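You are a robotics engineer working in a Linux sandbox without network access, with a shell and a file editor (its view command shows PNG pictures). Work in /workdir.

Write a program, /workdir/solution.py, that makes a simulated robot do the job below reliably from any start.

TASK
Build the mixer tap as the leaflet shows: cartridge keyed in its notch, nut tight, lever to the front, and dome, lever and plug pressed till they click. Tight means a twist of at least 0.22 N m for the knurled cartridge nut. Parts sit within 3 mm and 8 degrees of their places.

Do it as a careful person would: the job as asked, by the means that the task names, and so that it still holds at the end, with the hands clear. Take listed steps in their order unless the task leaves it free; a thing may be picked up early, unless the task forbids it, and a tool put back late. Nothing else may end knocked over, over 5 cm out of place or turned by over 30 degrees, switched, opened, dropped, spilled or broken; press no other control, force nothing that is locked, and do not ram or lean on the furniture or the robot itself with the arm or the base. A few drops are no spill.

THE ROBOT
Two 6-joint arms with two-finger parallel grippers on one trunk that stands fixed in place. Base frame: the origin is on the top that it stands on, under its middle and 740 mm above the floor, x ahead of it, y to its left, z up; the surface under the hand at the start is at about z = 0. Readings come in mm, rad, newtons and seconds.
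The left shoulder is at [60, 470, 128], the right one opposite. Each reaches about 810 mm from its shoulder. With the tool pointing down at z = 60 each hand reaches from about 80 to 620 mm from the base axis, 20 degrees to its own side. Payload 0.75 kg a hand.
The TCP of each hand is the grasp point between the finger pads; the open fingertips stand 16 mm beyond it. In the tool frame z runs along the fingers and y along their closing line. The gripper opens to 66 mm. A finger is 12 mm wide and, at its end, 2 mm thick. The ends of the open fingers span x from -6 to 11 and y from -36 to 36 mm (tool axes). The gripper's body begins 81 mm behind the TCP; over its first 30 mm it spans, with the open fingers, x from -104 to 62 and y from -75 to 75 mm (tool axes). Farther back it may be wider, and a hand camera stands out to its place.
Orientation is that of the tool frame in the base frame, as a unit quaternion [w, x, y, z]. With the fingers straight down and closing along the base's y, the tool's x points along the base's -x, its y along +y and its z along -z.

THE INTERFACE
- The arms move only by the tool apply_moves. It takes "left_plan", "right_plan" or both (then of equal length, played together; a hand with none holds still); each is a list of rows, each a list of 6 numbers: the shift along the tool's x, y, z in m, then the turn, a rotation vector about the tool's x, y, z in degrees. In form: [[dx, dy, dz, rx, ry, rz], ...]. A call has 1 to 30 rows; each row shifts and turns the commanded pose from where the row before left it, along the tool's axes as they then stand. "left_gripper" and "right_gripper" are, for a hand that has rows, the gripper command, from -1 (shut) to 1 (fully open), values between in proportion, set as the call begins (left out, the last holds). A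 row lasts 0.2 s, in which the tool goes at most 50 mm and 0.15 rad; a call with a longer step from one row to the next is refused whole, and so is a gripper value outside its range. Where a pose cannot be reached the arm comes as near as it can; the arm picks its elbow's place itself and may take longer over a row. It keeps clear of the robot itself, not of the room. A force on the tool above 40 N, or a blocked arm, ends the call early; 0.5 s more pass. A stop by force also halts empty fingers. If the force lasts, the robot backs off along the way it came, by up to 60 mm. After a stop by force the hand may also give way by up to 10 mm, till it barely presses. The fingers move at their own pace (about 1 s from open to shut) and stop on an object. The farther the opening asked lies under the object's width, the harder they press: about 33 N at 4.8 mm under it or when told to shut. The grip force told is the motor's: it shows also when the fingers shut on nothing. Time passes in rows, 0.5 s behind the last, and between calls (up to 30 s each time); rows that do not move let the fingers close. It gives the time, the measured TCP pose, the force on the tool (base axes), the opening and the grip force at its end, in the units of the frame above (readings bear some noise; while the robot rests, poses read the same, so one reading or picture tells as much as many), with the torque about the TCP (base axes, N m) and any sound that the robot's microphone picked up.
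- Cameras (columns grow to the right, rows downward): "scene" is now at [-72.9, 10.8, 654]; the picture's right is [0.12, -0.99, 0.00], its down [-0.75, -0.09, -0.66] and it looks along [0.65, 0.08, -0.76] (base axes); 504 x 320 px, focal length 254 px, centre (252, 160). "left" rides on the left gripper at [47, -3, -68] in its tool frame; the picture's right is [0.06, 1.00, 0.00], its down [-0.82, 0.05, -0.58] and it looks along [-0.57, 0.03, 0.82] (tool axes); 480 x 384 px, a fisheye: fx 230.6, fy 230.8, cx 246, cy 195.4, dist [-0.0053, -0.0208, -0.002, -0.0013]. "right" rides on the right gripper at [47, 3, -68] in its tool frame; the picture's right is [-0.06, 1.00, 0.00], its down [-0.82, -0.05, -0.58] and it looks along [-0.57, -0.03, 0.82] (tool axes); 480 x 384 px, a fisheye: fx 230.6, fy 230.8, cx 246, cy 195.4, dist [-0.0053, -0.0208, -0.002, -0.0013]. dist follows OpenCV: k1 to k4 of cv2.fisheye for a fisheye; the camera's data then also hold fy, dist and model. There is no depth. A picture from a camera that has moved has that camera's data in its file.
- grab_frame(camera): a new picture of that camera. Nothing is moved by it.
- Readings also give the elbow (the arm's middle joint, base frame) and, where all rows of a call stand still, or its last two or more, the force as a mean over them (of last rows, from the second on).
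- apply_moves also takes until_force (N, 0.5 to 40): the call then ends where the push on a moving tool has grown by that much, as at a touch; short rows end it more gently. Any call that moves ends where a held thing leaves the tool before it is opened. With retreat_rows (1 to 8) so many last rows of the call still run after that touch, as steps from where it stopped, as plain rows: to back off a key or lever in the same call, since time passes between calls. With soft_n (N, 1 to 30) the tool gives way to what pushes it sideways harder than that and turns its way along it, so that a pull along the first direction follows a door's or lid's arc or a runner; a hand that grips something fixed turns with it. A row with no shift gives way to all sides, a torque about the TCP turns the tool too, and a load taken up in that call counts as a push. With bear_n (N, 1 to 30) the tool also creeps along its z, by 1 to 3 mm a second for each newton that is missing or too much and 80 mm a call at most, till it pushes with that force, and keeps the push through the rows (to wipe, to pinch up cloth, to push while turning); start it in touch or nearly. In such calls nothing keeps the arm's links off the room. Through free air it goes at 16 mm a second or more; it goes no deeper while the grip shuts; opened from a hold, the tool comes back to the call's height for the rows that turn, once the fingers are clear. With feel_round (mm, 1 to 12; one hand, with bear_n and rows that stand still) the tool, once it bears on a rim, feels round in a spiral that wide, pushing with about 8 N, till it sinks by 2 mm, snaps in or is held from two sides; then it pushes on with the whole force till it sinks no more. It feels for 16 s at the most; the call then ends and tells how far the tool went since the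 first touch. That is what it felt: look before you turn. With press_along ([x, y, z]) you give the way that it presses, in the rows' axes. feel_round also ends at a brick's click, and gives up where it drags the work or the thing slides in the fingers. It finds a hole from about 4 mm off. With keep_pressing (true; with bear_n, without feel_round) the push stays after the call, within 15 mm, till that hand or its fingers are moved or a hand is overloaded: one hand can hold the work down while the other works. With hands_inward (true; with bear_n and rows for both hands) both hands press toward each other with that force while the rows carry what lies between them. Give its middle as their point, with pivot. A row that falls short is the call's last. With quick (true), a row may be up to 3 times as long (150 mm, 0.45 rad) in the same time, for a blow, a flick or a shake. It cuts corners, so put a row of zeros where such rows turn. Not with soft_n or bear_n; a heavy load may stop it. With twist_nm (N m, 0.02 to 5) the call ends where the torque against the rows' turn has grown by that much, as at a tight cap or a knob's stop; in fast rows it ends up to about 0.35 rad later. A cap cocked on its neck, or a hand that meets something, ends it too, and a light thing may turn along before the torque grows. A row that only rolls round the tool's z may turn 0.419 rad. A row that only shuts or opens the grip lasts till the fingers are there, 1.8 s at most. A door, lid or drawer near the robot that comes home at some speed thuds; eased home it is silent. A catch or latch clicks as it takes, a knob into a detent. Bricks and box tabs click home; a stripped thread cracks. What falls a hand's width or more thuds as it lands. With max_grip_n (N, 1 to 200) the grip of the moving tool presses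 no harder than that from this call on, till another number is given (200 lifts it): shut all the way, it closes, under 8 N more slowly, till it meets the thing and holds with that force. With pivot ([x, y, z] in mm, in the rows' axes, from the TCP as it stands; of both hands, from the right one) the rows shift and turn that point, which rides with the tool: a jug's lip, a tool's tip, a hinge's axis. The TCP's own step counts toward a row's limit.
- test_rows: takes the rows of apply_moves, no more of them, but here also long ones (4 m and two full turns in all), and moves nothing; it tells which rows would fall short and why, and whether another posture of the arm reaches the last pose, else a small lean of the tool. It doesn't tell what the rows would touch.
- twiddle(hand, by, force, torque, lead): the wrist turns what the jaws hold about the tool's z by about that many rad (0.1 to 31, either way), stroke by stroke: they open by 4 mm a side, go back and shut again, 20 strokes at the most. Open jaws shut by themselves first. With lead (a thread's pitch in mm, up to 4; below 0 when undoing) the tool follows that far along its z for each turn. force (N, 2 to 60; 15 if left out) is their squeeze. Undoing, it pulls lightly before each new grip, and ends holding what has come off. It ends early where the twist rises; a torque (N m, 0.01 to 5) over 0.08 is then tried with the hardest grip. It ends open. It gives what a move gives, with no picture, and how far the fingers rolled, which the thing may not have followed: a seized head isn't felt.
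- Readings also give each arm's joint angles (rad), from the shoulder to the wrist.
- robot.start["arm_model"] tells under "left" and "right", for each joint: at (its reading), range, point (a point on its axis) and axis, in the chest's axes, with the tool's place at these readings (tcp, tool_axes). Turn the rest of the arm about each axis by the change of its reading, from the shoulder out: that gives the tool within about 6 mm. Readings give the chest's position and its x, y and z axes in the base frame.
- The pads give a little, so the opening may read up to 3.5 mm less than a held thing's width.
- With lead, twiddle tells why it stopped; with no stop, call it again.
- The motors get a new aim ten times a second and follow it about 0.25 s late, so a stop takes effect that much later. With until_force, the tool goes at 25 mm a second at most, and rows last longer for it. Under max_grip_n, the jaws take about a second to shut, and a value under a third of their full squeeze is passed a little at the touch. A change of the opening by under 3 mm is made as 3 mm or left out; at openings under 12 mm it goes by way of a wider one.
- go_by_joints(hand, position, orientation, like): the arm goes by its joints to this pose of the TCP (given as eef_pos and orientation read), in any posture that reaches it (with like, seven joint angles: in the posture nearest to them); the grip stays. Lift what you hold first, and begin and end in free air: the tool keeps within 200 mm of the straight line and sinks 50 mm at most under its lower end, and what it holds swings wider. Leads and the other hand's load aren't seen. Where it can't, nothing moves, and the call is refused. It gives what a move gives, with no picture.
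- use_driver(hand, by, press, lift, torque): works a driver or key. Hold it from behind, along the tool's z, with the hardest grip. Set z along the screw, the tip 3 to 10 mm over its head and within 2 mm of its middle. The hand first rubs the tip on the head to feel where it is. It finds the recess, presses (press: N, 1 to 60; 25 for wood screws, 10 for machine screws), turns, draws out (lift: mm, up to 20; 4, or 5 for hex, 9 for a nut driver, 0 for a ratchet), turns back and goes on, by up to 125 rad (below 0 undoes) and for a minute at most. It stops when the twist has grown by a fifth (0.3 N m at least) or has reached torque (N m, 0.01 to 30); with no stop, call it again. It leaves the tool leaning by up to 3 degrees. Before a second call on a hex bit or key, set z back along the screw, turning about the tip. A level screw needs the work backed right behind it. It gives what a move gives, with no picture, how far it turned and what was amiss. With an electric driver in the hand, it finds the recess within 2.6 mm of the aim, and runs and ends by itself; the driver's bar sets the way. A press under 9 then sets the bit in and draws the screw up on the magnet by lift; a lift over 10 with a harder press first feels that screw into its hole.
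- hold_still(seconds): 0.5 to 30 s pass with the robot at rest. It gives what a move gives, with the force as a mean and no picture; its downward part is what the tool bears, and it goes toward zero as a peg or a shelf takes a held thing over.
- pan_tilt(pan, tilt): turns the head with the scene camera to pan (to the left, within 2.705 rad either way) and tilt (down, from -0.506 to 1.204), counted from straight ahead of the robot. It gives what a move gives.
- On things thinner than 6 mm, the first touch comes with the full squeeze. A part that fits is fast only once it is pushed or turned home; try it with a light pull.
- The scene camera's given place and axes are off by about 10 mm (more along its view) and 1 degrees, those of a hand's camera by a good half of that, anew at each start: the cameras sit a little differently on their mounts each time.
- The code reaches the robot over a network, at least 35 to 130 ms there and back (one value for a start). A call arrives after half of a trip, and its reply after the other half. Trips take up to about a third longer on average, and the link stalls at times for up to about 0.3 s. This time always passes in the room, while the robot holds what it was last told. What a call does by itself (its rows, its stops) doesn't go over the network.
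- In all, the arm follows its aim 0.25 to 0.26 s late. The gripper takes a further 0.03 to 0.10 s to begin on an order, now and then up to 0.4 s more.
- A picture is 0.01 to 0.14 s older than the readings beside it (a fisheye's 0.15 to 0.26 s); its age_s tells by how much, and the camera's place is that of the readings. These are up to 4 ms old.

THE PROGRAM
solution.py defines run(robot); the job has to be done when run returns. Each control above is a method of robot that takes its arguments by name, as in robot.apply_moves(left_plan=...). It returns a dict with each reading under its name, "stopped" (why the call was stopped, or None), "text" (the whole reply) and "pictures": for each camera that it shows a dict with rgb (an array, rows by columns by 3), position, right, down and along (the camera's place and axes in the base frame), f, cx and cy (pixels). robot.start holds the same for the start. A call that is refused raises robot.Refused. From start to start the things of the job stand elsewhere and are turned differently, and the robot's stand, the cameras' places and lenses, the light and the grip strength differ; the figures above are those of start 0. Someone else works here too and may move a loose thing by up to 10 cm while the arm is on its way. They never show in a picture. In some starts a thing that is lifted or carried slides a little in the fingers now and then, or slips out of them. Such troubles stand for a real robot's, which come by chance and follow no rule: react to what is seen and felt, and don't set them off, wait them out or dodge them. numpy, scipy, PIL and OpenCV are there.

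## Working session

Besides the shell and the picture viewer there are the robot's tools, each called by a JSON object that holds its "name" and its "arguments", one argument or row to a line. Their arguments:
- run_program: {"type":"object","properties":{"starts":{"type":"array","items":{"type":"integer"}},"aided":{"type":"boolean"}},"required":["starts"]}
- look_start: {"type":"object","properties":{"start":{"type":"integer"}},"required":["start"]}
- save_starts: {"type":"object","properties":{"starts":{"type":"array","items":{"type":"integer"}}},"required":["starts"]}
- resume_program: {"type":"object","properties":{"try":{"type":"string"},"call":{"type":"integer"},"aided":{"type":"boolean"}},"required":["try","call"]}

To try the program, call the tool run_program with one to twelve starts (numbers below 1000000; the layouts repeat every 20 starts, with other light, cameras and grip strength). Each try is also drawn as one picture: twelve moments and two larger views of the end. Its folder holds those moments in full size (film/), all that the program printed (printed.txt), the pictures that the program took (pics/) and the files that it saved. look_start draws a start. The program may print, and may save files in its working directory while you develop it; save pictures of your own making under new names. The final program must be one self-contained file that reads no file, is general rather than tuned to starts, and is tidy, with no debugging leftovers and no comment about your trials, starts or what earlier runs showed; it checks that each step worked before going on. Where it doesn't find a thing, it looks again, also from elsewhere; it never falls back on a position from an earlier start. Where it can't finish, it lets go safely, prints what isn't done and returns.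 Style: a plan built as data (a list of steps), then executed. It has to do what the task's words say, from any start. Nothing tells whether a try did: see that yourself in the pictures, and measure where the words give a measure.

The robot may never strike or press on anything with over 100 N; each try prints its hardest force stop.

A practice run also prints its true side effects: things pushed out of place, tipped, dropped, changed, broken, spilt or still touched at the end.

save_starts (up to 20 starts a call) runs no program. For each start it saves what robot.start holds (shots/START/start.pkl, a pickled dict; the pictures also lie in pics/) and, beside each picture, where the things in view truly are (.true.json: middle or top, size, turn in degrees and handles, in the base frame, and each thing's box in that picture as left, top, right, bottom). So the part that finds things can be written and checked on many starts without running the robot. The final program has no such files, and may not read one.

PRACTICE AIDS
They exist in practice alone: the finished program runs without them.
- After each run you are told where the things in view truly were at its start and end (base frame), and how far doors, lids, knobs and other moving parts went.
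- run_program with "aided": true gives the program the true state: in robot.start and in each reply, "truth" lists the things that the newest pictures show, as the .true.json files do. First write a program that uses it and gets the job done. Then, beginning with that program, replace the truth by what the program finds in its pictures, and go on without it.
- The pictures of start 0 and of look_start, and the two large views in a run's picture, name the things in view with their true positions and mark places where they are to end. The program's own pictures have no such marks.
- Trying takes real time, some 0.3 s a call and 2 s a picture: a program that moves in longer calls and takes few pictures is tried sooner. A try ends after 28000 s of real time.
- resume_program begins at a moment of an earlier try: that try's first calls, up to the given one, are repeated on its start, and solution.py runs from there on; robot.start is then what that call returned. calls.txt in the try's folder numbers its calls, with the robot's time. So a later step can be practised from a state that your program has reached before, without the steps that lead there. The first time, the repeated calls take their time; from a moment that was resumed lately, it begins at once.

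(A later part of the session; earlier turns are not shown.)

{"name": "run_program", "arguments": {
  "starts": [41,42,43,44,45,46,47,48,50,51],
  "aided": true
}}

```text
start 41: the program ran to its end; ended at 634 s after 461 calls; force stops 0; side effects: none; picture: runs/041_start41/film.png
truly, at the start (base frame, mm): black base ring middle [245.0, 145.0, 26.0], turned -90.0 degrees; white slide ring middle [245.0, 240.0, 23.0], turned -90.0 degrees; white slide ring middle [330.0, 200.0, 23.0], turned -90.0 degrees; swivel spout middle [420.0, 187.0, 60.0], turned 90.0 degrees; blue tap cartridge middle [244.0, -116.0, 47.0], turned -55.0 degrees; knurled cartridge nut middle [227.0, -204.0, 22.0], turned 39.0 degrees; chrome dome middle [330.0, -125.0, 35.0], turned -90.0 degrees; tap lever middle [420.0, -93.0, 37.0], turned 0.0 degrees; red lever plug middle [330.0, -215.0, 19.0], turned -90.0 degrees; tap body middle [275.0, 10.0, 68.0], turned -90.0 degrees; tap parts board middle [330.0, 10.0, 28.0], turned -90.0 degrees; mixer tap leaflet middle [602.0, 69.0, 133.0], turned -94.0 degrees; folded blue t-shirt middle [391.0, -447.0, 29.0], turned -89.0 degrees; folded blue t-shirt middle [397.0, -443.0, 9.0], turned -91.0 degrees; blue work t-shirt middle [378.0, 479.0, 54.0], its own corners (two of the hem, then the upper outer ends) [[467.0, 449.0, 2.0], [418.0, 468.0, 1.0], [481.0, 540.0, 16.0], [451.0, 522.0, 5.0]], the middle of its top edge [349.0, 484.0, 98.0], 10% lying open
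truly, at the end (base frame, mm): black base ring middle [275.0, 10.0, 30.0], turned -99.0 degrees; white slide ring middle [275.0, 9.0, 95.0], turned -84.0 degrees; white slide ring middle [275.0, 10.0, 39.0], turned -78.0 degrees; swivel spout middle [274.0, -61.0, 84.0], turned -90.0 degrees; chrome dome middle [275.0, 10.0, 122.0], turned -83.0 degrees; tap lever middle [238.0, 10.0, 167.0], turned -90.0 degrees; red lever plug middle [275.0, 10.0, 173.0], turned -69.0 degrees; blue work t-shirt middle [378.0, 479.0, 54.0], its own corners (two of the hem, then the upper outer ends) [[467.0, 449.0, 2.0], [418.0, 468.0, 1.0], [481.0, 540.0, 16.0], [451.0, 522.0, 5.0]], the middle of its top edge [349.0, 484.0, 98.0], 10% lying open; folded blue t-shirt middle [391.0, -447.0, 29.0], turned -89.0 degrees; folded blue t-shirt middle [397.0, -443.0, 9.0], turned -91.0 degrees; tap body middle [275.0, 10.0, 68.0], turned -90.0 degrees; tap parts board middle [330.0, 10.0, 28.0], turned -90.0 degrees

start 42: the program ran to its end; ended at 660 s after 479 calls; force stops 0; side effects: none; picture: runs/041_start42/film.png
truly, at the start (base frame, mm): black base ring middle [245.0, 145.0, 26.0], turned -90.0 degrees; white slide ring middle [245.0, 240.0, 23.0], turned -90.0 degrees; white slide ring middle [330.0, 200.0, 23.0], turned -90.0 degrees; swivel spout middle [420.0, 187.0, 60.0], turned 90.0 degrees; blue tap cartridge middle [244.0, -116.0, 47.0], turned -55.0 degrees; knurled cartridge nut middle [266.0, -216.0, 22.0], turned 103.0 degrees; chrome dome middle [330.0, -125.0, 35.0], turned -90.0 degrees; tap lever middle [420.0, -93.0, 37.0], turned 0.0 degrees; red lever plug middle [330.0, -215.0, 19.0], turned -90.0 degrees; tap body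 middle [275.0, 10.0, 68.0], turned -90.0 degrees; tap parts board middle [330.0, 10.0, 28.0], turned -90.0 degrees; mixer tap leaflet middle [638.0, 112.0, 133.0], turned -89.0 degrees; folded blue t-shirt middle [391.0, -447.0, 29.0], turned -89.0 degrees; folded blue t-shirt middle [397.0, -443.0, 9.0], turned -91.0 degrees; blue work t-shirt middle [378.0, 479.0, 54.0], its own corners (two of the hem, then the upper outer ends) [[467.0, 449.0, 2.0], [418.0, 468.0, 1.0], [481.0, 540.0, 16.0], [451.0, 522.0, 5.0]], the middle of its top edge [349.0, 484.0, 98.0], 10% lying open
truly, at the end (base frame, mm): black base ring middle [275.0, 10.0, 30.0], turned -94.0 degrees; white slide ring middle [275.0, 9.0, 95.0], turned -88.0 degrees; white slide ring middle [275.0, 10.0, 39.0], turned -94.0 degrees; swivel spout middle [274.0, -61.0, 84.0], turned -90.0 degrees; chrome dome middle [274.0, 10.0, 122.0], turned -73.0 degrees; tap lever middle [237.0, 9.0, 167.0], turned -89.0 degrees; red lever plug middle [274.0, 10.0, 173.0], turned -67.0 degrees; blue work t-shirt middle [378.0, 479.0, 54.0], its own corners (two of the hem, then the upper outer ends) [[467.0, 449.0, 2.0], [418.0, 468.0, 1.0], [481.0, 540.0, 16.0], [451.0, 522.0, 5.0]], the middle of its top edge [349.0, 484.0, 98.0], 10% lying open; folded blue t-shirt middle [391.0, -447.0, 29.0], turned -89.0 degrees; folded blue t-shirt middle [397.0, -443.0, 9.0], turned -91.0 degrees; tap body middle [274.0, 10.0, 68.0], turned -90.0 degrees; tap parts board middle [330.0, 10.0, 28.0], turned -90.0 degrees

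start 43: the program ran to its end; ended at 765 s after 543 calls; force stops 0; side effects: none; picture: runs/041_start43/film.png
truly, at the start (base frame, mm): black base ring middle [245.0, 145.0, 26.0], turned -90.0 degrees; white slide ring middle [245.0, 240.0, 23.0], turned -90.0 degrees; white slide ring middle [330.0, 200.0, 23.0], turned -90.0 degrees; swivel spout middle [420.0, 187.0, 60.0], turned 90.0 degrees; blue tap cartridge middle [244.0, -116.0, 47.0], turned -55.0 degrees; knurled cartridge nut middle [245.0, -210.0, 22.0], turned -90.0 degrees; chrome dome middle [318.0, -103.0, 35.0], turned -108.0 degrees; tap lever middle [420.0, -93.0, 37.0], turned 0.0 degrees; red lever plug middle [330.0, -215.0, 19.0], turned -90.0 degrees; tap body middle [275.0, 10.0, 68.0], turned -90.0 degrees; tap parts board middle [330.0, 10.0, 28.0], turned -90.0 degrees; mixer tap leaflet middle [642.0, 113.0, 133.0], turned -90.0 degrees; folded blue t-shirt middle [391.0, -447.0, 29.0], turned -89.0 degrees; folded blue t-shirt middle [397.0, -443.0, 9.0], turned -91.0 degrees; blue work t-shirt middle [378.0, 479.0, 54.0], its own corners (two of the hem, then the upper outer ends) [[467.0, 449.0, 2.0], [418.0, 468.0, 1.0], [481.0, 540.0, 16.0], [451.0, 522.0, 5.0]], the middle of its top edge [349.0, 484.0, 98.0], 10% lying open
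truly, at the end (base frame, mm): black base ring middle [275.0, 10.0, 30.0], turned -92.0 degrees; white slide ring middle [275.0, 9.0, 95.0], turned -77.0 degrees; white slide ring middle [275.0, 10.0, 39.0], turned -92.0 degrees; swivel spout middle [273.0, -62.0, 84.0], turned -91.0 degrees; chrome dome middle [275.0, 10.0, 122.0], turned -97.0 degrees; tap lever middle [238.0, 10.0, 167.0], turned -90.0 degrees; red lever plug middle [275.0, 10.0, 173.0], turned -67.0 degrees; blue work t-shirt middle [378.0, 479.0, 54.0], its own corners (two of the hem, then the upper outer ends) [[467.0, 449.0, 2.0], [418.0, 468.0, 1.0], [481.0, 540.0, 16.0], [451.0, 522.0, 5.0]], the middle of its top edge [349.0, 484.0, 98.0], 10% lying open; folded blue t-shirt middle [391.0, -447.0, 29.0], turned -89.0 degrees; folded blue t-shirt middle [397.0, -443.0, 9.0], turned -91.0 degrees; tap body middle [275.0, 10.0, 68.0], turned -90.0 degrees; tap parts board middle [330.0, 10.0, 28.0], turned -90.0 degrees
lever: the lever has slipped out of the hand

start 44: the program ran to its end; ended at 597 s after 459 calls; force stops 0; side effects: none; picture: runs/041_start44/film.png
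truly, at the start (base frame, mm): black base ring middle [245.0, 95.0, 26.0], turned -90.0 degrees; white slide ring middle [245.0, 190.0, 23.0], turned -90.0 degrees; white slide ring middle [330.0, 150.0, 23.0], turned -90.0 degrees; swivel spout middle [420.0, 137.0, 60.0], turned 90.0 degrees; blue tap cartridge middle [233.0, -144.0, 47.0], turned -167.0 degrees; knurled cartridge nut middle [245.0, -260.0, 22.0], turned -90.0 degrees; chrome dome middle [320.0, -158.0, 35.0], turned -52.0 degrees; tap lever middle [420.0, -143.0, 37.0], turned 0.0 degrees; red lever plug middle [335.0, -246.0, 19.0], turned 59.0 degrees; tap body middle [275.0, -40.0, 68.0], turned -90.0 degrees; tap parts board middle [330.0, -40.0, 28.0], turned -90.0 degrees; mixer tap leaflet middle [640.0, -6.0, 133.0], turned -88.0 degrees; blue work t-shirt middle [378.0, 429.0, 54.0], its own corners (two of the hem, then the upper outer ends) [[467.0, 399.0, 2.0], [418.0, 418.0, 1.0], [481.0, 490.0, 16.0], [451.0, 472.0, 5.0]], the middle of its top edge [348.0, 434.0, 98.0], 10% lying open; folded blue t-shirt middle [391.0, -497.0, 29.0], turned -89.0 degrees; folded blue t-shirt middle [397.0, -493.0, 9.0], turned -91.0 degrees
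truly, at the end (base frame, mm): black base ring middle [275.0, -41.0, 30.0], turned -62.0 degrees; white slide ring middle [275.0, -41.0, 95.0], turned -77.0 degrees; white slide ring middle [275.0, -41.0, 39.0], turned -62.0 degrees; swivel spout middle [274.0, -112.0, 84.0], turned -90.0 degrees; blue tap cartridge middle [272.0, -40.0, 126.0], turned -90.0 degrees; knurled cartridge nut middle [275.0, -41.0, 125.0], turned -81.0 degrees; chrome dome middle [275.0, -41.0, 122.0], turned -39.0 degrees; tap lever middle [237.0, -40.0, 167.0], turned -90.0 degrees; red lever plug middle [274.0, -40.0, 173.0], turned 87.0 degrees; blue work t-shirt middle [378.0, 429.0, 54.0], its own corners (two of the hem, then the upper outer ends) [[467.0, 399.0, 2.0], [418.0, 418.0, 1.0], [481.0, 490.0, 16.0], [451.0, 472.0, 5.0]], the middle of its top edge [348.0, 434.0, 98.0], 10% lying open; folded blue t-shirt middle [391.0, -497.0, 29.0], turned -89.0 degrees; folded blue t-shirt middle [397.0, -493.0, 9.0], turned -91.0 degrees; tap body middle [275.0, -41.0, 68.0], turned -90.0 degrees; tap parts board middle [330.0, -41.0, 28.0], turned -90.0 degrees

start 45: the program ran to its end; ended at 2235 s after 1146 calls; force stops 0; side effects: none; picture: runs/041_start45/film.png
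truly, at the start (base frame, mm): black base ring middle [245.0, 145.0, 26.0], turned -90.0 degrees; white slide ring middle [245.0, 240.0, 23.0], turned -90.0 degrees; white slide ring middle [330.0, 200.0, 23.0], turned -90.0 degrees; swivel spout middle [420.0, 187.0, 60.0], turned 90.0 degrees; blue tap cartridge middle [244.0, -116.0, 47.0], turned -55.0 degrees; knurled cartridge nut middle [245.0, -210.0, 22.0], turned -90.0 degrees; chrome dome middle [324.0, -143.0, 35.0], turned -7.0 degrees; tap lever middle [420.0, -93.0, 37.0], turned 0.0 degrees; red lever plug middle [330.0, -215.0, 19.0], turned -90.0 degrees; tap body middle [275.0, 10.0, 68.0], turned -90.0 degrees; tap parts board middle [330.0, 10.0, 28.0], turned -90.0 degrees; mixer tap leaflet middle [641.0, 40.0, 133.0], turned -84.0 degrees; folded blue t-shirt middle [391.0, -447.0, 29.0], turned -89.0 degrees; folded blue t-shirt middle [397.0, -443.0, 9.0], turned -91.0 degrees; blue work t-shirt middle [378.0, 479.0, 54.0], its own corners (two of the hem, then the upper outer ends) [[467.0, 449.0, 2.0], [418.0, 468.0, 1.0], [481.0, 540.0, 16.0], [451.0, 522.0, 5.0]], the middle of its top edge [349.0, 484.0, 98.0], 10% lying open
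truly, at the end (base frame, mm): black base ring middle [274.0, 9.0, 30.0], turned -98.0 degrees; white slide ring middle [274.0, 9.0, 95.0], turned -102.0 degrees; white slide ring middle [274.0, 8.0, 39.0], turned -111.0 degrees; swivel spout middle [205.0, 27.0, 83.0], turned 165.0 degrees; blue tap cartridge middle [272.0, 9.0, 126.0], turned -90.0 degrees; chrome dome middle [274.0, 8.0, 123.0], turned 1.0 degrees; tap lever middle [422.0, -94.0, 35.0], turned 4.0 degrees; blue work t-shirt middle [378.0, 479.0, 54.0], its own corners (two of the hem, then the upper outer ends) [[467.0, 449.0, 2.0], [418.0, 468.0, 1.0], [481.0, 540.0, 16.0], [451.0, 522.0, 5.0]], the middle of its top edge [349.0, 484.0, 98.0], 10% lying open; folded blue t-shirt middle [391.0, -447.0, 29.0], turned -89.0 degrees; folded blue t-shirt middle [397.0, -443.0, 9.0], turned -91.0 degrees; tap body middle [274.0, 9.0, 68.0], turned -90.0 degrees; tap parts board middle [329.0, 9.0, 28.0], turned -90.0 degrees
dome: the dome does not go on
dome: there is no way to take the dome
dome: the dome is nowhere to be seen
dome: the dome is nowhere to be seen
dome: there is no way to take the dome
dome: there is no way to take the dome
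dome: there is no way to take the dome
dome: there is no way to take the dome
Stopped: the dome could not be fitted. Not done: dome, lever, plug, pointing the spout

start 46: the program ran to its end; ended at 675 s after 470 calls; force stops 0; side effects: none; picture: runs/041_start46/film.png
truly, at the start (base frame, mm): black base ring middle [245.0, 145.0, 26.0], turned -90.0 degrees; white slide ring middle [245.0, 240.0, 23.0], turned -90.0 degrees; white slide ring middle [330.0, 200.0, 23.0], turned -90.0 degrees; swivel spout middle [425.0, 219.0, 52.0], turned -103.0 degrees; blue tap cartridge middle [244.0, -116.0, 47.0], turned -55.0 degrees; knurled cartridge nut middle [252.0, -218.0, 22.0], turned -166.0 degrees; chrome dome middle [330.0, -125.0, 35.0], turned -90.0 degrees; tap lever middle [420.0, -93.0, 38.0], turned 0.0 degrees; red lever plug middle [330.0, -215.0, 19.0], turned -90.0 degrees; tap body middle [275.0, 10.0, 68.0], turned -90.0 degrees; tap parts board middle [330.0, 10.0, 28.0], turned -90.0 degrees; mixer tap leaflet middle [615.0, -27.0, 133.0], turned -92.0 degrees; blue work t-shirt middle [378.0, 479.0, 54.0], its own corners (two of the hem, then the upper outer ends) [[467.0, 449.0, 2.0], [418.0, 468.0, 1.0], [481.0, 540.0, 16.0], [451.0, 522.0, 5.0]], the middle of its top edge [349.0, 484.0, 98.0], 10% lying open; folded blue t-shirt middle [391.0, -447.0, 29.0], turned -89.0 degrees; folded blue t-shirt middle [397.0, -443.0, 9.0], turned -91.0 degrees
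truly, at the end (base frame, mm): black base ring middle [276.0, 9.0, 30.0], turned -94.0 degrees; white slide ring middle [276.0, 9.0, 95.0], turned -85.0 degrees; white slide ring middle [275.0, 10.0, 39.0], turned -79.0 degrees; swivel spout middle [274.0, -62.0, 84.0], turned -91.0 degrees; chrome dome middle [276.0, 10.0, 122.0], turned -82.0 degrees; tap lever middle [238.0, 9.0, 167.0], turned -90.0 degrees; red lever plug middle [275.0, 9.0, 173.0], turned -70.0 degrees; blue work t-shirt middle [378.0, 479.0, 54.0], its own corners (two of the hem, then the upper outer ends) [[467.0, 449.0, 2.0], [418.0, 468.0, 1.0], [481.0, 540.0, 16.0], [451.0, 522.0, 5.0]], the middle of its top edge [349.0, 484.0, 98.0], 10% lying open; folded blue t-shirt middle [391.0, -447.0, 29.0], turned -89.0 degrees; folded blue t-shirt middle [397.0, -443.0, 9.0], turned -91.0 degrees; tap body middle [276.0, 10.0, 68.0], turned -90.0 degrees; tap parts board middle [330.0, 10.0, 28.0], turned -90.0 degrees

start 47: the program ran to its end; ended at 677 s after 518 calls; force stops 0; side effects: none; picture: runs/041_start47/film.png
truly, at the start (base frame, mm): black base ring middle [245.0, 95.0, 26.0], turned -90.0 degrees; white slide ring middle [245.0, 190.0, 23.0], turned -90.0 degrees; white slide ring middle [330.0, 150.0, 23.0], turned -90.0 degrees; swivel spout middle [420.0, 137.0, 60.0], turned 90.0 degrees; blue tap cartridge middle [244.0, -166.0, 47.0], turned -55.0 degrees; knurled cartridge nut middle [228.0, -249.0, 22.0], turned 44.0 degrees; chrome dome middle [330.0, -175.0, 35.0], turned -90.0 degrees; tap lever middle [420.0, -143.0, 37.0], turned 0.0 degrees; red lever plug middle [332.0, -238.0, 19.0], turned -143.0 degrees; tap body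 middle [275.0, -40.0, 68.0], turned -90.0 degrees; tap parts board middle [330.0, -40.0, 28.0], turned -90.0 degrees; folded blue t-shirt middle [391.0, -497.0, 29.0], turned -89.0 degrees; folded blue t-shirt middle [397.0, -493.0, 9.0], turned -91.0 degrees; mixer tap leaflet middle [578.0, 61.0, 133.0], turned -90.0 degrees; blue work t-shirt middle [378.0, 429.0, 54.0], its own corners (two of the hem, then the upper outer ends) [[467.0, 399.0, 2.0], [418.0, 418.0, 1.0], [481.0, 490.0, 16.0], [451.0, 472.0, 5.0]], the middle of its top edge [348.0, 434.0, 98.0], 10% lying open
truly, at the end (base frame, mm): black base ring middle [276.0, -41.0, 30.0], turned -79.0 degrees; white slide ring middle [277.0, -41.0, 95.0], turned -89.0 degrees; white slide ring middle [276.0, -40.0, 39.0], turned -61.0 degrees; swivel spout middle [276.0, -112.0, 84.0], turned -90.0 degrees; blue tap cartridge middle [274.0, -40.0, 126.0], turned -89.0 degrees; knurled cartridge nut middle [276.0, -40.0, 125.0], turned 46.0 degrees; chrome dome middle [276.0, -40.0, 122.0], turned -71.0 degrees; tap lever middle [238.0, -41.0, 167.0], turned -89.0 degrees; red lever plug middle [275.0, -40.0, 173.0], turned -114.0 degrees; blue work t-shirt middle [378.0, 429.0, 54.0], its own corners (two of the hem, then the upper outer ends) [[467.0, 399.0, 2.0], [418.0, 418.0, 1.0], [481.0, 490.0, 16.0], [451.0, 472.0, 5.0]], the middle of its top edge [348.0, 434.0, 98.0], 10% lying open; folded blue t-shirt middle [391.0, -497.0, 29.0], turned -89.0 degrees; folded blue t-shirt middle [397.0, -493.0, 9.0], turned -91.0 degrees; tap body middle [276.0, -40.0, 68.0], turned -90.0 degrees; tap parts board middle [330.0, -40.0, 28.0], turned -90.0 degrees; mixer tap leaflet middle [578.0, 61.0, 133.0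], turned -90.0 degrees

start 48: the program ran to its end; ended at 1779 s after 992 calls; force stops 0; side effects: none; picture: runs/041_start48/film.png
truly, at the start (base frame, mm): black base ring middle [245.0, 145.0, 26.0], turned -90.0 degrees; white slide ring middle [245.0, 240.0, 23.0], turned -90.0 degrees; white slide ring middle [330.0, 200.0, 23.0], turned -90.0 degrees; swivel spout middle [420.0, 187.0, 60.0], turned 90.0 degrees; blue tap cartridge middle [244.0, -116.0, 47.0], turned -55.0 degrees; knurled cartridge nut middle [256.0, -194.0, 22.0], turned -73.0 degrees; chrome dome middle [330.0, -125.0, 35.0], turned -90.0 degrees; tap lever middle [420.0, -93.0, 37.0], turned 0.0 degrees; red lever plug middle [330.0, -215.0, 19.0], turned -90.0 degrees; tap body middle [275.0, 10.0, 68.0], turned -90.0 degrees; tap parts board middle [330.0, 10.0, 28.0], turned -90.0 degrees; mixer tap leaflet middle [582.0, 72.0, 133.0], turned -90.0 degrees; folded blue t-shirt middle [391.0, -447.0, 29.0], turned -89.0 degrees; folded blue t-shirt middle [397.0, -443.0, 9.0], turned -91.0 degrees; blue work t-shirt middle [378.0, 479.0, 54.0], its own corners (two of the hem, then the upper outer ends) [[467.0, 449.0, 2.0], [418.0, 468.0, 1.0], [481.0, 540.0, 16.0], [451.0, 522.0, 5.0]], the middle of its top edge [349.0, 484.0, 98.0], 10% lying open
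truly, at the end (base frame, mm): black base ring middle [269.0, -52.0, 30.0], turned -94.0 degrees; white slide ring middle [269.0, -51.0, 95.0], turned -109.0 degrees; white slide ring middle [270.0, -52.0, 39.0], turned -109.0 degrees; swivel spout middle [200.0, -34.0, 83.0], turned 165.0 degrees; blue tap cartridge middle [267.0, -51.0, 126.0], turned -90.0 degrees; knurled cartridge nut middle [269.0, -52.0, 125.0], turned -83.0 degrees; chrome dome middle [325.0, -186.0, 35.0], turned -89.0 degrees; tap lever middle [417.0, -154.0, 35.0], turned 4.0 degrees; red lever plug middle [326.0, -276.0, 19.0], turned -89.0 degrees; folded blue t-shirt middle [400.0, -486.0, 29.0], turned -88.0 degrees; folded blue t-shirt middle [405.0, -481.0, 9.0], turned -90.0 degrees; blue work t-shirt middle [378.0, 479.0, 54.0], its own corners (two of the hem, then the upper outer ends) [[467.0, 449.0, 2.0], [418.0, 468.0, 1.0], [481.0, 540.0, 16.0], [451.0, 522.0, 5.0]], the middle of its top edge [349.0, 484.0, 98.0], 10% lying open; tap body middle [269.0, -52.0, 68.0], turned -90.0 degrees; tap parts board middle [324.0, -51.0, 28.0], turned -89.0 degrees; mixer tap leaflet middle [582.0, 72.0, 133.0], turned -90.0 degrees
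spout: a pose is out of reach
nut: the nut is not on the tap
nut: the nut is nowhere to be seen
nut: the nut is nowhere to be seen
nut: the nut is nowhere to be seen
nut: the nut is nowhere to be seen
nut: the nut is nowhere to be seen
nut: the nut is nowhere to be seen
nut: the nut is nowhere to be seen
Stopped: the nut could not be fitted. Not done: nut, dome, lever, plug, pointing the spout

start 50: the program ran to its end; ended at 898 s after 654 calls; force stops 0; side effects: none; picture: runs/041_start50/film.png
truly, at the start (base frame, mm): black base ring middle [245.0, 95.0, 26.0], turned -90.0 degrees; white slide ring middle [245.0, 190.0, 23.0], turned -90.0 degrees; white slide ring middle [330.0, 150.0, 23.0], turned -90.0 degrees; swivel spout middle [420.0, 137.0, 60.0], turned 90.0 degrees; blue tap cartridge middle [226.0, -174.0, 47.0], turned 144.0 degrees; knurled cartridge nut middle [245.0, -260.0, 22.0], turned -90.0 degrees; chrome dome middle [330.0, -175.0, 35.0], turned -90.0 degrees; tap lever middle [420.0, -143.0, 37.0], turned 0.0 degrees; red lever plug middle [330.0, -265.0, 19.0], turned -90.0 degrees; tap body middle [275.0, -40.0, 68.0], turned -90.0 degrees; tap parts board middle [330.0, -40.0, 28.0], turned -90.0 degrees; mixer tap leaflet middle [650.0, 31.0, 133.0], turned -89.0 degrees; folded blue t-shirt middle [391.0, -497.0, 29.0], turned -89.0 degrees; folded blue t-shirt middle [397.0, -493.0, 9.0], turned -91.0 degrees; blue work t-shirt middle [378.0, 429.0, 54.0], its own corners (two of the hem, then the upper outer ends) [[467.0, 399.0, 2.0], [418.0, 418.0, 1.0], [481.0, 490.0, 16.0], [451.0, 472.0, 5.0]], the middle of its top edge [348.0, 434.0, 98.0], 10% lying open
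truly, at the end (base frame, mm): black base ring middle [275.0, -39.0, 30.0], turned -64.0 degrees; white slide ring middle [275.0, -39.0, 95.0], turned -83.0 degrees; white slide ring middle [275.0, -39.0, 39.0], turned -94.0 degrees; swivel spout middle [275.0, -110.0, 84.0], turned -89.0 degrees; blue tap cartridge middle [273.0, -39.0, 126.0], turned -90.0 degrees; knurled cartridge nut middle [275.0, -39.0, 125.0], turned -73.0 degrees; chrome dome middle [275.0, -39.0, 122.0], turned -71.0 degrees; tap lever middle [237.0, -41.0, 167.0], turned -87.0 degrees; red lever plug middle [274.0, -39.0, 173.0], turned -61.0 degrees; blue work t-shirt middle [378.0, 429.0, 54.0], its own corners (two of the hem, then the upper outer ends) [[467.0, 399.0, 2.0], [418.0, 418.0, 1.0], [481.0, 490.0, 16.0], [451.0, 472.0, 5.0]], the middle of its top edge [348.0, 434.0, 98.0], 10% lying open; folded blue t-shirt middle [391.0, -497.0, 29.0], turned -89.0 degrees; folded blue t-shirt middle [397.0, -493.0, 9.0], turned -91.0 degrees; tap body middle [275.0, -39.0, 68.0], turned -90.0 degrees; tap parts board middle [330.0, -40.0, 28.0], turned -90.0 degrees
black ring: the black ring is no longer where it was
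white ring: a pose is out of reach
nut: the nut is no longer where it was

start 51: the program ran to its end; ended at 874 s after 696 calls; force stops 0; side effects: none; picture: runs/041_start51/film.png
truly, at the start (base frame, mm): black base ring middle [245.0, 145.0, 26.0], turned -90.0 degrees; white slide ring middle [245.0, 240.0, 23.0], turned -90.0 degrees; white slide ring middle [330.0, 200.0, 23.0], turned -90.0 degrees; swivel spout middle [420.0, 187.0, 60.0], turned 90.0 degrees; blue tap cartridge middle [244.0, -116.0, 47.0], turned -55.0 degrees; knurled cartridge nut middle [245.0, -210.0, 22.0], turned -90.0 degrees; chrome dome middle [330.0, -125.0, 35.0], turned -90.0 degrees; tap lever middle [440.0, -57.0, 31.0], turned 157.0 degrees; red lever plug middle [330.0, -215.0, 19.0], turned -90.0 degrees; tap body middle [275.0, 10.0, 68.0], turned -90.0 degrees; tap parts board middle [330.0, 10.0, 28.0], turned -90.0 degrees; folded blue t-shirt middle [391.0, -447.0, 29.0], turned -89.0 degrees; folded blue t-shirt middle [397.0, -443.0, 9.0], turned -91.0 degrees; mixer tap leaflet middle [653.0, 28.0, 133.0], turned -94.0 degrees; blue work t-shirt middle [378.0, 479.0, 54.0], its own corners (two of the hem, then the upper outer ends) [[467.0, 449.0, 2.0], [418.0, 468.0, 1.0], [481.0, 540.0, 16.0], [451.0, 522.0, 5.0]], the middle of its top edge [349.0, 484.0, 98.0], 10% lying open
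truly, at the end (base frame, mm): black base ring middle [274.0, 9.0, 30.0], turned -97.0 degrees; white slide ring middle [275.0, 9.0, 95.0], turned -88.0 degrees; white slide ring middle [274.0, 9.0, 39.0], turned -97.0 degrees; swivel spout middle [273.0, -62.0, 84.0], turned -91.0 degrees; chrome dome middle [274.0, 9.0, 122.0], turned -81.0 degrees; tap lever middle [237.0, 10.0, 167.0], turned -91.0 degrees; red lever plug middle [274.0, 10.0, 173.0], turned -79.0 degrees; blue work t-shirt middle [378.0, 479.0, 54.0], its own corners (two of the hem, then the upper outer ends) [[467.0, 449.0, 2.0], [418.0, 468.0, 1.0], [481.0, 540.0, 16.0], [451.0, 522.0, 5.0]], the middle of its top edge [349.0, 484.0, 98.0], 10% lying open; folded blue t-shirt middle [391.0, -447.0, 29.0], turned -89.0 degrees; folded blue t-shirt middle [397.0, -443.0, 9.0], turned -91.0 degrees; tap body middle [274.0, 9.0, 68.0], turned -90.0 degrees; tap parts board middle [330.0, 10.0, 28.0], turned -90.0 degrees
plug: the plug does not go on
plug: the plug is no longer where it was
```

```bash
cd /workdir; f=runs/041_start48/log.txt; grep -n "TROUBLE\|CHECKPOINT\|>>" $f | cut -c1-200 | head -24; n=$(grep -n "TROUBLE nut" $f | head -1 | cut -d: -f1); sed -n "$((n-48)),$((n))p" $f | cut -c1-190
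```

```text
33:[34 44s] CHECKPOINT step0 call 34
78:[75 110s] CHECKPOINT step1 call 75
114:[109 148s] CHECKPOINT step2 call 109
136:[128 167s] TROUBLE spout a pose is out of reach
179:[180 258s] CHECKPOINT found1_7 call 180
220:[217 304s] CHECKPOINT step3 call 217
255:[247 336s] CHECKPOINT step4 call 247
306:[300 400s] CHECKPOINT step5 call 300
359:[393 574s]    >> apply_moves {'twist_nm': 0.3} stopped in row 9 (left hand): the held thing left the tool; the commanded pose is now the measured one | stopped in row 9 (left hand): the held thing
383:[454 707s] TROUBLE nut the nut is not on the tap
565:[530 827s] CHECKPOINT found1_4 call 530
566:[530 827s] TROUBLE nut the nut is nowhere to be seen
748:[607 980s] CHECKPOINT found2_4 call 607
749:[607 980s] TROUBLE nut the nut is nowhere to be seen
931:[683 1134s] CHECKPOINT found3_4 call 683
932:[683 1134s] TROUBLE nut the nut is nowhere to be seen
1114:[757 1284s] CHECKPOINT found4_4 call 757
1115:[757 1284s] TROUBLE nut the nut is nowhere to be seen
1297:[833 1435s] CHECKPOINT found5_4 call 833
1298:[833 1435s] TROUBLE nut the nut is nowhere to be seen
1480:[909 1588s] CHECKPOINT found6_4 call 909
1481:[909 1588s] TROUBLE nut the nut is nowhere to be seen
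1663:[986 1742s] CHECKPOINT found7_4 call 986
1664:[986 1742s] TROUBLE nut the nut is nowhere to be seen
[328 431s]    hold 48.8 [ 0.98 -0.08 -0.48  0.38  3.23 -0.19] 55 0.71 0.69 tilt 2.9 | ERR [ 1.1 -0.   0.5] tilt 4
[328 431s]    axis cartridge [ 0.69  1.06 93.23] 23 0.53
[329 433s]     over [ -0.02   0.1  131.26] tilt 0.3 yaw 11.0 F [ 2.95  7.96 -0.5 ] w 48.8
[330 434s]     down 127 [  0.16   0.42 131.13] tilt 0.4 yaw 11.5 F [1.87 7.34 3.2 ] w 48.8
[333 436s] look 101 hold nut (97, 0.9) [-0.08  0.12  0.02  0.01 -0.01  0.01]
[333 436s]    hold 48.8 [ 0.14 -0.08 -0.11  0.14  0.36 -0.07] 50 0.7 0.68 tilt 0.3 | ERR [ 0.5 -0.7  0.5] tilt 1
[333 436s]    axis cartridge [ 0.74  0.74 92.99] 26 0.53
[334 437s]     over [  0.86   0.21 134.24] tilt 0.2 yaw 11.2 F [ 3.44  8.86 -0.6 ] w 48.8
[335 438s]     down 127 [  1.76   0.77 132.28] tilt 0.9 yaw 11.5 F [3.   5.46 5.8 ] w 48.8
[336 439s]     down 127 [  0.13   0.09 130.76] tilt 0.2 yaw 11.3 F [-5.23 -9.3   2.2 ] w 48.8
[337 440s]     down 127 [  0.05  -0.07 123.92] tilt 0.4 yaw 11.5 F [-2.37 -1.64  1.7 ] w 48.8
[338 441s]     down 121 [  0.46   0.42 121.26] tilt 0.1 yaw 11.5 F [-1.79 -0.63 12.1 ] w 47.8
[339 441s] look 102 hold nut (89, 0.9) [-0.16  0.16  0.   -0.01 -0.01 -0.02]
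[339 441s]    hold 47.8 [ 1.45  0.06 -0.47 -0.18 -0.5   0.1 ] 34 0.66 0.63 tilt 0.4 | ERR [ 0.4 -0.2  0.8] tilt 0
[339 441s]    axis cartridge [ 0.72  0.97 92.71] 35 0.51
[342 444s] look 103 check nut (108, 0.9) [ 0.01  0.03 -0.   -0.03 -0.02  0.02]
[342 444s]    inspect nut [  0.64   0.13 121.25] tilt 0.4 yaw 11.5 41 0.64 [0.6  0.61 0.22] | ERR [0.7 0.1 0.8] tilt 0
[343 445s] route right [ -40. -330.  260.] room 80 top 260
[345 450s] route left [  0.73   0.98 173.71] room 44 top 222
[348 455s] look 104 screw (107, 0.83) [-0.07  0.27  0.12 -0.1  -0.05  0.  ]
[348 455s]    axis cartridge [-0.12  0.25 92.97] 39 0.57
[357 480s]    stroke 0 left True -2.69 47.8 [-0.95  0.67 -0.86] [-0.01, -0.03, 0.06] [ -0.17  -0.01 138.24] | ERR [0.7 0.1 1.8] tilt 0
[370 511s]    stroke 1 left True -2.69 49.2 [ 1.   -2.72  4.42] [0.06, 0.16, 0.04] [ -0.48   0.77 136.88] | ERR [ 0.7 -0.9  3.8] tilt 0
[381 542s]    stroke 2 left True -2.7 47.8 [-0.06  0.35 -0.62] [-0.12, 0.13, 0.04] [  0.59   0.08 137.5 ] | ERR [ 0.7 -0.9  4.8] tilt 0
[393 574s]    >> apply_moves {'twist_nm': 0.3} stopped in row 9 (left hand): the held thing left the tool; the commanded pose is now the measured one | stopped in row 9 (left hand): the held
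[393 574s]    stroke 3 left False -2.37 12.0 [ 2.42 -1.16 -5.9 ] [0.04, -0.08, 0.03] [ 14.64   0.31 137.09] | ERR [ 14.7 -10.9   4.8] tilt 0
[394 576s]    tighten -0.003 -2.389 [-0.12, -0.14, 0.03]
[395 577s]    tighten -0.005 -2.407 [-0.11, -0.15, 0.03]
[396 578s]    tighten -0.008 -2.424 [-0.13, -0.16, 0.05]
[397 579s]    tighten -0.014 -2.438 [0.1, 0.12, 0.02]
[398 581s]    tighten -0.009 -2.463 [0.01, -0.12, 0.07]
[399 582s]    tighten -0.007 -2.485 [0.01, -0.12, 0.05]
[400 583s]    tighten -0.007 -2.505 [-0.07, -0.12, 0.05]
[401 584s]    tighten -0.008 -2.524 [-0.01, -0.07, 0.06]
[402 586s]    tighten -0.006 -2.546 [0.14, 0.01, 0.05]
[403 587s]    tighten -0.01 -2.562 [0.17, 0.04, 0.04]
[417 622s]    stroke 4 left True -2.69 0.0 [-1.85  2.84 -0.1 ] [0.04, 0.02, -0.02] [ -0.62   0.97 129.86] | ERR [11.7 59.1  5.8] tilt 0
[429 655s]    stroke 5 left True -2.69 0.0 [ 0.15  0.24 -0.39] [-0.01, -0.05, -0.01] [ -1.41   0.44 129.27] | ERR [ 6.7 62.1  5.8] tilt 0
[442 689s]    stroke 6 left True -2.69 0.0 [-4.01  7.44 -2.33] [-0.14, -0.1, 0.03] [  0.08   0.35 134.46] | ERR [ 6.7 62.1  5.8] tilt 0
[446 693s] look 105 check nut False [ 0.02  0.11 -0.07 -0.03 -0.01 -0.05]
[446 693s]    inspect nut [  0.05   0.43 112.86] tilt 0.5 yaw 11.5 5 0.09 [0.08 0.05 0.07] | ERR [ 6.1 62.5 -2.6] tilt 0
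[446 693s] route left [ 28.72  36.18 212.62] room 32 top 213
[448 698s] look 106 survey False [ 0.01  0.01 -0.01 -0.   -0.   -0.  ]
[448 698s] route left [-20.15  41.46 212.62] room 41 top 220
[451 702s] look 107 survey False [ 0.  0. -0. -0. -0. -0.]
[451 702s] route left [-45.6   -0.6  212.62] room 36 top 215
[454 707s] look 108 survey False [ 0.  0. -0. -0. -0. -0.]
[454 707s]    inspect nut [ -0.24   0.01 142.57] tilt 1.5 yaw 11.5 31 0.11 [0.08 0.08 0.1 ] | ERR [ 5.5 62.  27.1] tilt 0
[454 707s] TROUBLE nut the nut is not on the tap
```

```bash
cd /workdir; f=runs/041_start45/log.txt; n=$(grep -n "plan dome" $f | head -1 | cut -d: -f1); m=$(grep -n "TROUBLE dome" $f | sed -n 2p | cut -d: -f1); sed -n "$((n-12)),$((m))p" $f | grep -v "look \|route" | cut -c1-170
```

```text
[266 334s]    axis cartridge [-0.61 -0.34 92.93] 39 0.55
[276 360s]    stroke 0 right True 2.7 49.3 [-0.92 -2.92 -1.86] [0.18, -0.25, 0.01] [ -0.09  -1.58 137.79] | ERR [0.6 0.9 1.7] tilt 0
[287 390s]    stroke 1 right True 2.69 47.9 [ 1.32  3.08 -0.07] [0.15, -0.34, 0.03] [ -0.31  -1.14 139.31] | ERR [0.6 0.9 3.7] tilt 0
[299 422s]    stroke 2 right True 2.69 49.3 [ 1.37  3.3  -1.5 ] [0.07, -0.22, 0.06] [ -0.51  -0.21 136.95] | ERR [0.6 0.9 4.7] tilt 0
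[312 449s]    >> apply_moves {'twist_nm': 0.3} stopped in row 12 (right hand): the torque grew by the amount asked; the commanded pose is now the measured one | stopped i
[312 449s]    stroke 3 right False -0.27 47.9 [2.03 5.09 3.8 ] [-0.17, -0.07, -0.31] [ -0.28  -0.61 136.48] | ERR [0.6 0.9 5.7] tilt 0
[313 450s]    tighten 0.02 -0.272 [-0.17, -0.18, -0.11]
[314 451s]    tighten 0.04 -0.272 [0.01, -0.16, 0.17]
[315 453s]    tighten 0.059 -0.271 [-0.1, -0.05, 0.44]
[319 456s]    inspect nut [ -0.75  -1.06 118.03] tilt 1.1 yaw 9.3 39 0.62 [0.58 0.59 0.29] | ERR [0.3 0.1 2.5] tilt 0
[319 456s] CHECKPOINT step6 call 319
[319 456s] plan dome right cost 6 room [25.95   inf 19.88] side 55 end 10 hand yaw 52 lean 20
[323 463s]    spot [  48.94 -153.01   12.28] [ 0.55 -0.28 -1.45  0.17 -0.19  0.02] 80 0.62 0.6 | ERR [0.  1.1 0.3] tilt 0
[323 463s]    key 0 | ERR [0.  1.1 0.3] tilt 0
[325 464s]    spot [  49.33 -152.78   12.04] [ 0.39  0.22 -0.24  0.07 -0.1  -0.01] 76 0.62 0.6 | ERR [0.4 1.3 0. ] tilt 0
[330 470s]    spot [  49.22 -152.98   12.43] [-0.11 -0.2   0.39 -0.06 -0.2   0.05] 75 0.71 0.69 | ERR [0.2 1.1 0.4] tilt 0
[330 470s]    at [ 0.42 -0.13  0.57  0.01 -0.44  0.27]
[331 471s]    shut 54.9 32.6 [ 0.64 -0.13  0.8  -0.02 -0.45  0.34]
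[332 471s]    hold 54.9 [ 0.03  0.8  -0.03 -0.09  0.06  0.05] 57 0.62 0.6 tilt 0.3 | ERR [0.6 0.6 0.4] tilt 0
[334 473s]    hold 54.9 [-0.22 -0.02  0.14  0.01 -0.2  -0.01] 57 0.62 0.6 tilt 0.2 | ERR [ 0.   0.7 -0.2] tilt 0
[336 474s]    hold 54.9 [-0.08  0.16  0.16 -0.16 -0.    0.1 ] 59 0.63 0.61 tilt 0.3 | ERR [0.7 1.1 0.1] tilt 0
[338 478s]    hold 54.9 [ 0.05  0.03 -0.11 -0.06 -0.06  0.04] 67 0.73 0.7 tilt 0.8 | ERR [0.8 0.6 1.3] tilt 1
[338 478s]    axis cartridge [-0.44 -0.34 92.96] 8 0.74
[342 482s]    hold 54.9 [-0.01  0.02  0.02 -0.08  0.02  0.05] 63 0.69 0.67 tilt 0.1 | ERR [0.7 0.8 0.8] tilt 0
[342 482s]    axis cartridge [-0.61 -0.34 92.93] 0 0.0
[344 485s]     over [  0.17  -0.38 138.26] tilt 0.0 yaw 9.9 F [0.5 0.3 2.2] w 54.9
[345 486s]     down 130 [  0.14   0.02 132.69] tilt 0.3 yaw 9.8 F [0.91 2.5  3.3 ] w 54.9
[346 487s]     down 130 [  0.52  -0.33 132.3 ] tilt 0.2 yaw 9.8 F [0.3 0.7 1.3] w 54.9
[349 489s]    hold 54.9 [-0.01  0.02  0.04 -0.01  0.02  0.  ] 63 0.7 0.67 tilt 0.3 | ERR [1.1 1.1 0.8] tilt 0
[349 489s]    axis cartridge [-0.61 -0.34 92.93] 0 0.0
[350 490s]     over [  0.59   1.01 135.53] tilt 0.4 yaw 9.7 F [1.52 3.99 2.6 ] w 54.9
[351 491s]     down 130 [  0.33   0.9  134.97] tilt 0.4 yaw 9.9 F [0.7 0.2 7.8] w 54.9
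[354 494s]    hold 54.9 [-0.02 -0.05 -0.02  0.02 -0.07 -0.02] 65 0.7 0.68 tilt 0.5 | ERR [0.9 1.1 0.4] tilt 1
[354 494s]    axis cartridge [-0.61 -0.34 92.93] 0 0.0
[355 495s]     over [  0.89  -0.03 139.36] tilt 0.3 yaw 9.7 F [1.11 2.59 1.9 ] w 54.9
[356 496s]     down 130 [  0.86  -0.11 133.53] tilt 0.5 yaw 10.0 F [1.51 2.49 2.6 ] w 54.9
[357 497s]     down 130 [  1.1   -0.01 131.71] tilt 0.4 yaw 9.6 F [-0.1 -0.3  1.2] w 54.9
[358 498s]     down 122 [  1.1    0.05 126.83] tilt 0.5 yaw 9.7 F [0.5 0.7 2.4] w 54.9
[359 499s]     down 122 [  0.26  -0.08 122.78] tilt 0.1 yaw 9.9 F [-1.22 -3.99 -0.8 ] w 54.9
[360 499s]    hold 54.9 [ 0.13 -0.04 -0.02  0.06  0.21 -0.04] 63 0.69 0.67 tilt 0.4 | ERR [0.7 0.7 0.8] tilt 0
[360 499s]    axis cartridge [-1.07  0.01 92.67] 12 0.42
[361 501s]     down 112 [  1.06   0.26 116.72] tilt 0.2 yaw 9.8 F [-0.8 -0.3  3.5] w 54.9
[362 502s]     down 112 [  1.42   0.27 115.  ] tilt 0.2 yaw 9.9 F [-0.2 -0.8  1.6] w 54.9
[363 503s]     down 112 [  1.33   0.18 111.97] tilt 0.1 yaw 9.8 F [1.72 2.99 2.8 ] w 54.9
[364 504s]     down 104 [  1.09   0.33 108.13] tilt 0.3 yaw 9.7 F [0.91 1.   3.2 ] w 54.9
[365 505s]     down 104 [  1.68   0.27 107.  ] tilt 0.5 yaw 9.7 F [-0.  -0.6  2.9] w 54.9
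[366 506s]     down 104 [  1.35   0.21 106.09] tilt 0.3 yaw 10.0 F [-0.4 -0.8  0.7] w 54.9
[369 508s]    hold 54.9 [-0.21 -0.03  0.15  0.04 -0.15 -0.03] 61 0.68 0.66 tilt 0.3 | ERR [ 0.8  1.7 -0. ] tilt 0
[369 508s]    axis cartridge [-0.81 -0.16 92.48] 16 0.45
[371 511s]     over [  0.29   0.32 109.43] tilt 0.1 yaw 9.6 F [-0.64 -7.3  -3.9 ] w 54.9
[372 512s]     down 104 [  1.02   0.92 107.21] tilt 0.3 yaw 9.6 F [ 1.9  -0.91  4.4 ] w 54.9
[373 513s]     down 104 [  1.02   0.97 106.68] tilt 0.4 yaw 9.9 F [ 0.9 -0.5  5. ] w 54.9
[376 515s]    hold 54.9 [ 0.04 -0.08  0.05  0.07  0.11 -0.05] 63 0.68 0.66 tilt 0.6 | ERR [1.3 1.8 0.5] tilt 1
[376 515s]    axis cartridge [-0.92 -0.04 92.52] 12 0.35
[381 521s]     over [ -0.     0.08 113.63] tilt 0.1 yaw 9.8 F [ 2.28 -3.21  0.8 ] w 54.9
[382 522s]     down 104 [ -0.15   0.19 110.94] tilt 0.2 yaw 9.9 F [2.8  0.59 4.1 ] w 54.9
[383 523s]     down 104 [  0.09   0.22 108.15] tilt 0.1 yaw 9.9 F [4.21 2.18 3.6 ] w 54.9
[384 524s]     down 104 [  0.1    0.23 107.65] tilt 0.2 yaw 9.6 F [4.52 3.68 4.  ] w 54.9
[387 526s]    hold 54.9 [ 0.02  0.11 -0.08 -0.14 -0.05  0.09] 60 0.66 0.64 tilt 0.4 | ERR [1.1 1.6 0.6] tilt 0
[387 526s]    axis cartridge [-0.87 -0.06 92.43] 13 0.39
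[392 532s]     over [ -0.02  -0.55 113.96] tilt 0.1 yaw 9.4 F [3.53 4.88 2.9 ] w 54.9
[393 534s]     down 104 [  0.09  -0.41 107.81] tilt 0.4 yaw 10.0 F [2.63 5.59 3.5 ] w 54.9
[394 535s]     down 104 [  0.16  -0.28 107.71] tilt 0.5 yaw 10.0 F [3.42 4.48 4.5 ] w 54.9
[397 537s]    hold 54.9 [-0.12 -0.02  0.11 -0.   -0.09  0.  ] 64 0.69 0.67 tilt 0.0 | ERR [ 0.9  1.7 -0. ] tilt 0
[397 537s]    axis cartridge [-1.09  0.02 92.44] 13 0.4
[401 541s]     over [  0.95   0.54 109.85] tilt 0.4 yaw 9.8 F [-4.35 -9.28 -2.1 ] w 54.9
[402 542s]     down 104 [  1.24   1.25 108.85] tilt 0.1 yaw 9.8 F [-2.63 -4.99  7.4 ] w 54.9
[405 545s]    hold 54.9 [-0.05 -0.   -0.08 -0.08  0.08  0.05] 62 0.69 0.66 tilt 0.7 | ERR [0.7 1.2 0.3] tilt 1
[405 545s]    axis cartridge [-1.21  0.48 92.97] 12 0.45
[410 550s]     over [  0.54   0.67 113.38] tilt 0.1 yaw 9.4 F [ 3.39 -2.82  2.5 ] w 54.9
[411 551s]     down 104 [  0.95   1.2  108.37] tilt 0.3 yaw 9.7 F [ 2.48 -4.01  5.8 ] w 54.9
[412 552s]     down 104 [  0.95   1.28 108.05] tilt 0.3 yaw 9.7 F [ 1.08 -4.41  6.1 ] w 54.9
[415 555s]    hold 54.9 [-0.24 -0.28  0.14  0.17  0.25 -0.11] 62 0.67 0.65 tilt 0.4 | ERR [1.4 0.8 0.9] tilt 0
[415 555s]    axis cartridge [-1.17  0.56 93.03] 13 0.42
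[420 560s]     over [  0.69  -0.3  117.62] tilt 0.6 yaw 10.0 F [4.11 1.78 0.1 ] w 54.9
[421 561s]     down 112 [  0.61  -0.34 117.54] tilt 0.6 yaw 9.8 F [6.54 7.67 5.5 ] w 54.9
[424 564s]    hold 54.9 [-0.06  0.05 -0.06 -0.05 -0.21  0.03] 61 0.68 0.65 tilt 0.1 | ERR [1.4 1.5 0.7] tilt 0
[424 564s]    axis cartridge [-1.08  0.18 92.65] 8 0.42
[429 569s]     over [  0.4   -1.09 122.62] tilt 0.2 yaw 9.7 F [-0.09  2.6   1.7 ] w 54.9
[430 569s]    hold 54.9 [-0.06 -0.14  0.07 -0.01 -0.15  0.01] 62 0.68 0.66 tilt 0.3 | ERR [1.5 1.5 0.6] tilt 0
[430 569s]    axis cartridge [-1.04 -0.05 92.54] 13 0.48
[431 570s]     down 112 [  1.06  -0.4  118.69] tilt 0.4 yaw 10.2 F [1.24 6.69 4.  ] w 54.9
[432 571s]     down 112 [  0.89  -0.43 118.19] tilt 0.5 yaw 10.2 F [0.43 6.2  4.  ] w 54.9
[432 571s] TROUBLE dome the dome does not go on
[469 621s] found plug [  55.21 -224.88   12.8 ] yaw 0 tilt 0.7 0.63
[469 621s] found lever [145.17 -63.32  22.28] yaw -85 tilt 11.0 0.61
[469 621s]    inspect dome [ -0.39  -0.36 100.19] tilt 0.6 yaw 0.7 306 0.64 [0.64 0.64 0.19 0.3  0.3 ] | ERR [0.8 1.6 0.2] tilt 0
[478 645s]    study dome 3 [ -0.16  -0.28 122.93] tilt 0 [0.67 0.42 0.67 0.5  0.66 0.34 0.65 0.54 0.65 0.76] | ERR [ 0.8  1.7 -0.1] tilt 0
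[484 660s]    study dome 3 [ -0.39  -0.19 122.96] tilt 0 [  0.28 166.4    0.27 158.31   0.26 166.37   0.24 163.7    0.22 139.89] | ERR [ 0.6  1.8 -0.1] tilt 0
[517 718s]    lead [-77.6    0.    32.05] 0.099 (0.17, array([-96.6 ,  22.24,  44.52]), 104)
[517 718s]    lead [-77.6  -29.05  32.05] 0.096 (0.17, array([-96.6 ,  22.24,  44.52]), 104)
[517 718s]    lead [-48.55 -29.05  56.05] 0.093 (0.18, array([-35.91, -10.19,  52.83]), 60)
[517 718s]    lead [-48.55   0.    56.05] 0.085 (0.23, array([-57.47,  -8.29,  62.94]), 88)
[517 718s]    lead [-106.65    0.     32.05] 0.083 (0.23, array([-57.47,  -8.29,  62.94]), 88)
[517 718s]    lead [-77.6   29.05  32.05] 0.081 (0.23, array([-57.47,  -8.29,  62.94]), 88)
[517 718s]    lead [-48.55  29.05  56.05] 0.079 (0.25, array([-57.69,  21.98,  51.68]), 91)
[517 718s]    lead [271.   -29.05  32.05] 0.076 (0.37, array([276.8 , -37.72,  34.35]), 145)
[517 718s]    lead [-106.65  -29.05   32.05] 0.075 (0.37, array([276.8 , -37.72,  34.35]), 145)
[517 718s]    lead [271.     0.    32.05] 0.073 (0.37, array([276.8 , -37.72,  34.35]), 145)
[517 718s]    lead [-251.9     0.     32.05] 0.072 (0.37, array([276.8 , -37.72,  34.35]), 145)
[517 718s]    lead [-77.6  -58.1   32.05] 0.071 (0.37, array([276.8 , -37.72,  34.35]), 145)
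[517 718s]    lead [271.   -58.1   32.05] 0.069 (0.37, array([276.8 , -37.72,  34.35]), 145)
[517 718s]    lead [-251.9   -29.05   32.05] 0.069 (0.37, array([276.8 , -37.72,  34.35]), 145)
[517 718s]    lead [-222.85    0.     32.05] 0.068 (0.37, array([276.8 , -37.72,  34.35]), 145)
[517 718s]    lead [-251.9    29.05   32.05] 0.068 (0.37, array([276.8 , -37.72,  34.35]), 145)
[517 718s]    lead [-222.85  -29.05   32.05] 0.068 (0.37, array([276.8 , -37.72,  34.35]), 145)
[517 718s]    lead [-19.5  -29.05  56.05] 0.067 (0.37, array([276.8 , -37.72,  34.35]), 145)
[517 718s]    lead [241.95   0.    32.05] 0.064 (0.34, array([271.95,  -2.77,  39.03]), 138)
[517 718s]    lead [-48.55 -58.1   56.05] 0.063 (0.34, array([271.95,  -2.77,  39.03]), 138)
[517 718s]    lead [241.95 -29.05  32.05] 0.063 (0.34, array([271.95,  -2.77,  39.03]), 138)
[517 718s]    lead [241.95 174.3   32.05] 0.063 (0.33, array([258.7 , 200.89,  36.53]), 116)
[517 718s]    lead [271.    29.05  32.05] 0.062 (0.33, array([258.7 , 200.89,  36.53]), 116)
[527 764s]    study dome 3 [260.58 175.57  54.67] tilt 71 [  0.34  75.79   0.34 115.91   0.31  70.05   0.31 101.63   0.27 122.05] | ERR [261.5 177.6 -68.3] tilt 0
[527 764s]    lead [271.   -87.15  32.05] 0.062 (0.37, array([277.64, -86.31,  40.18]), 146)
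[527 764s]    lead [271.   174.3   32.05] 0.062 (0.33, array([260.47, 201.18,  34.46]), 117)
[527 764s]    lead [-106.65   29.05   32.05] 0.061 (0.3, array([263.94, -45.52,  41.3 ]), 136)
[527 764s]    lead [-251.9   -58.1    32.05] 0.061 (0.28, array([-229.13,   -7.72,   33.76]), 69)
[527 764s]    lead [241.95 145.25  32.05] 0.061 (0.29, array([267.93, 155.81,  27.98]), 137)
[532 785s]    study dome 2 [269.1  159.44  42.12] tilt 75 [  0.38 117.28   0.37 118.99   0.31  91.07   0.27 119.66   0.16 118.12] | ERR [270.1 161.4 -80.9] tilt 0
[532 785s] CHECKPOINT found1_3 call 532
[532 785s] TROUBLE dome there is no way to take the dome
```

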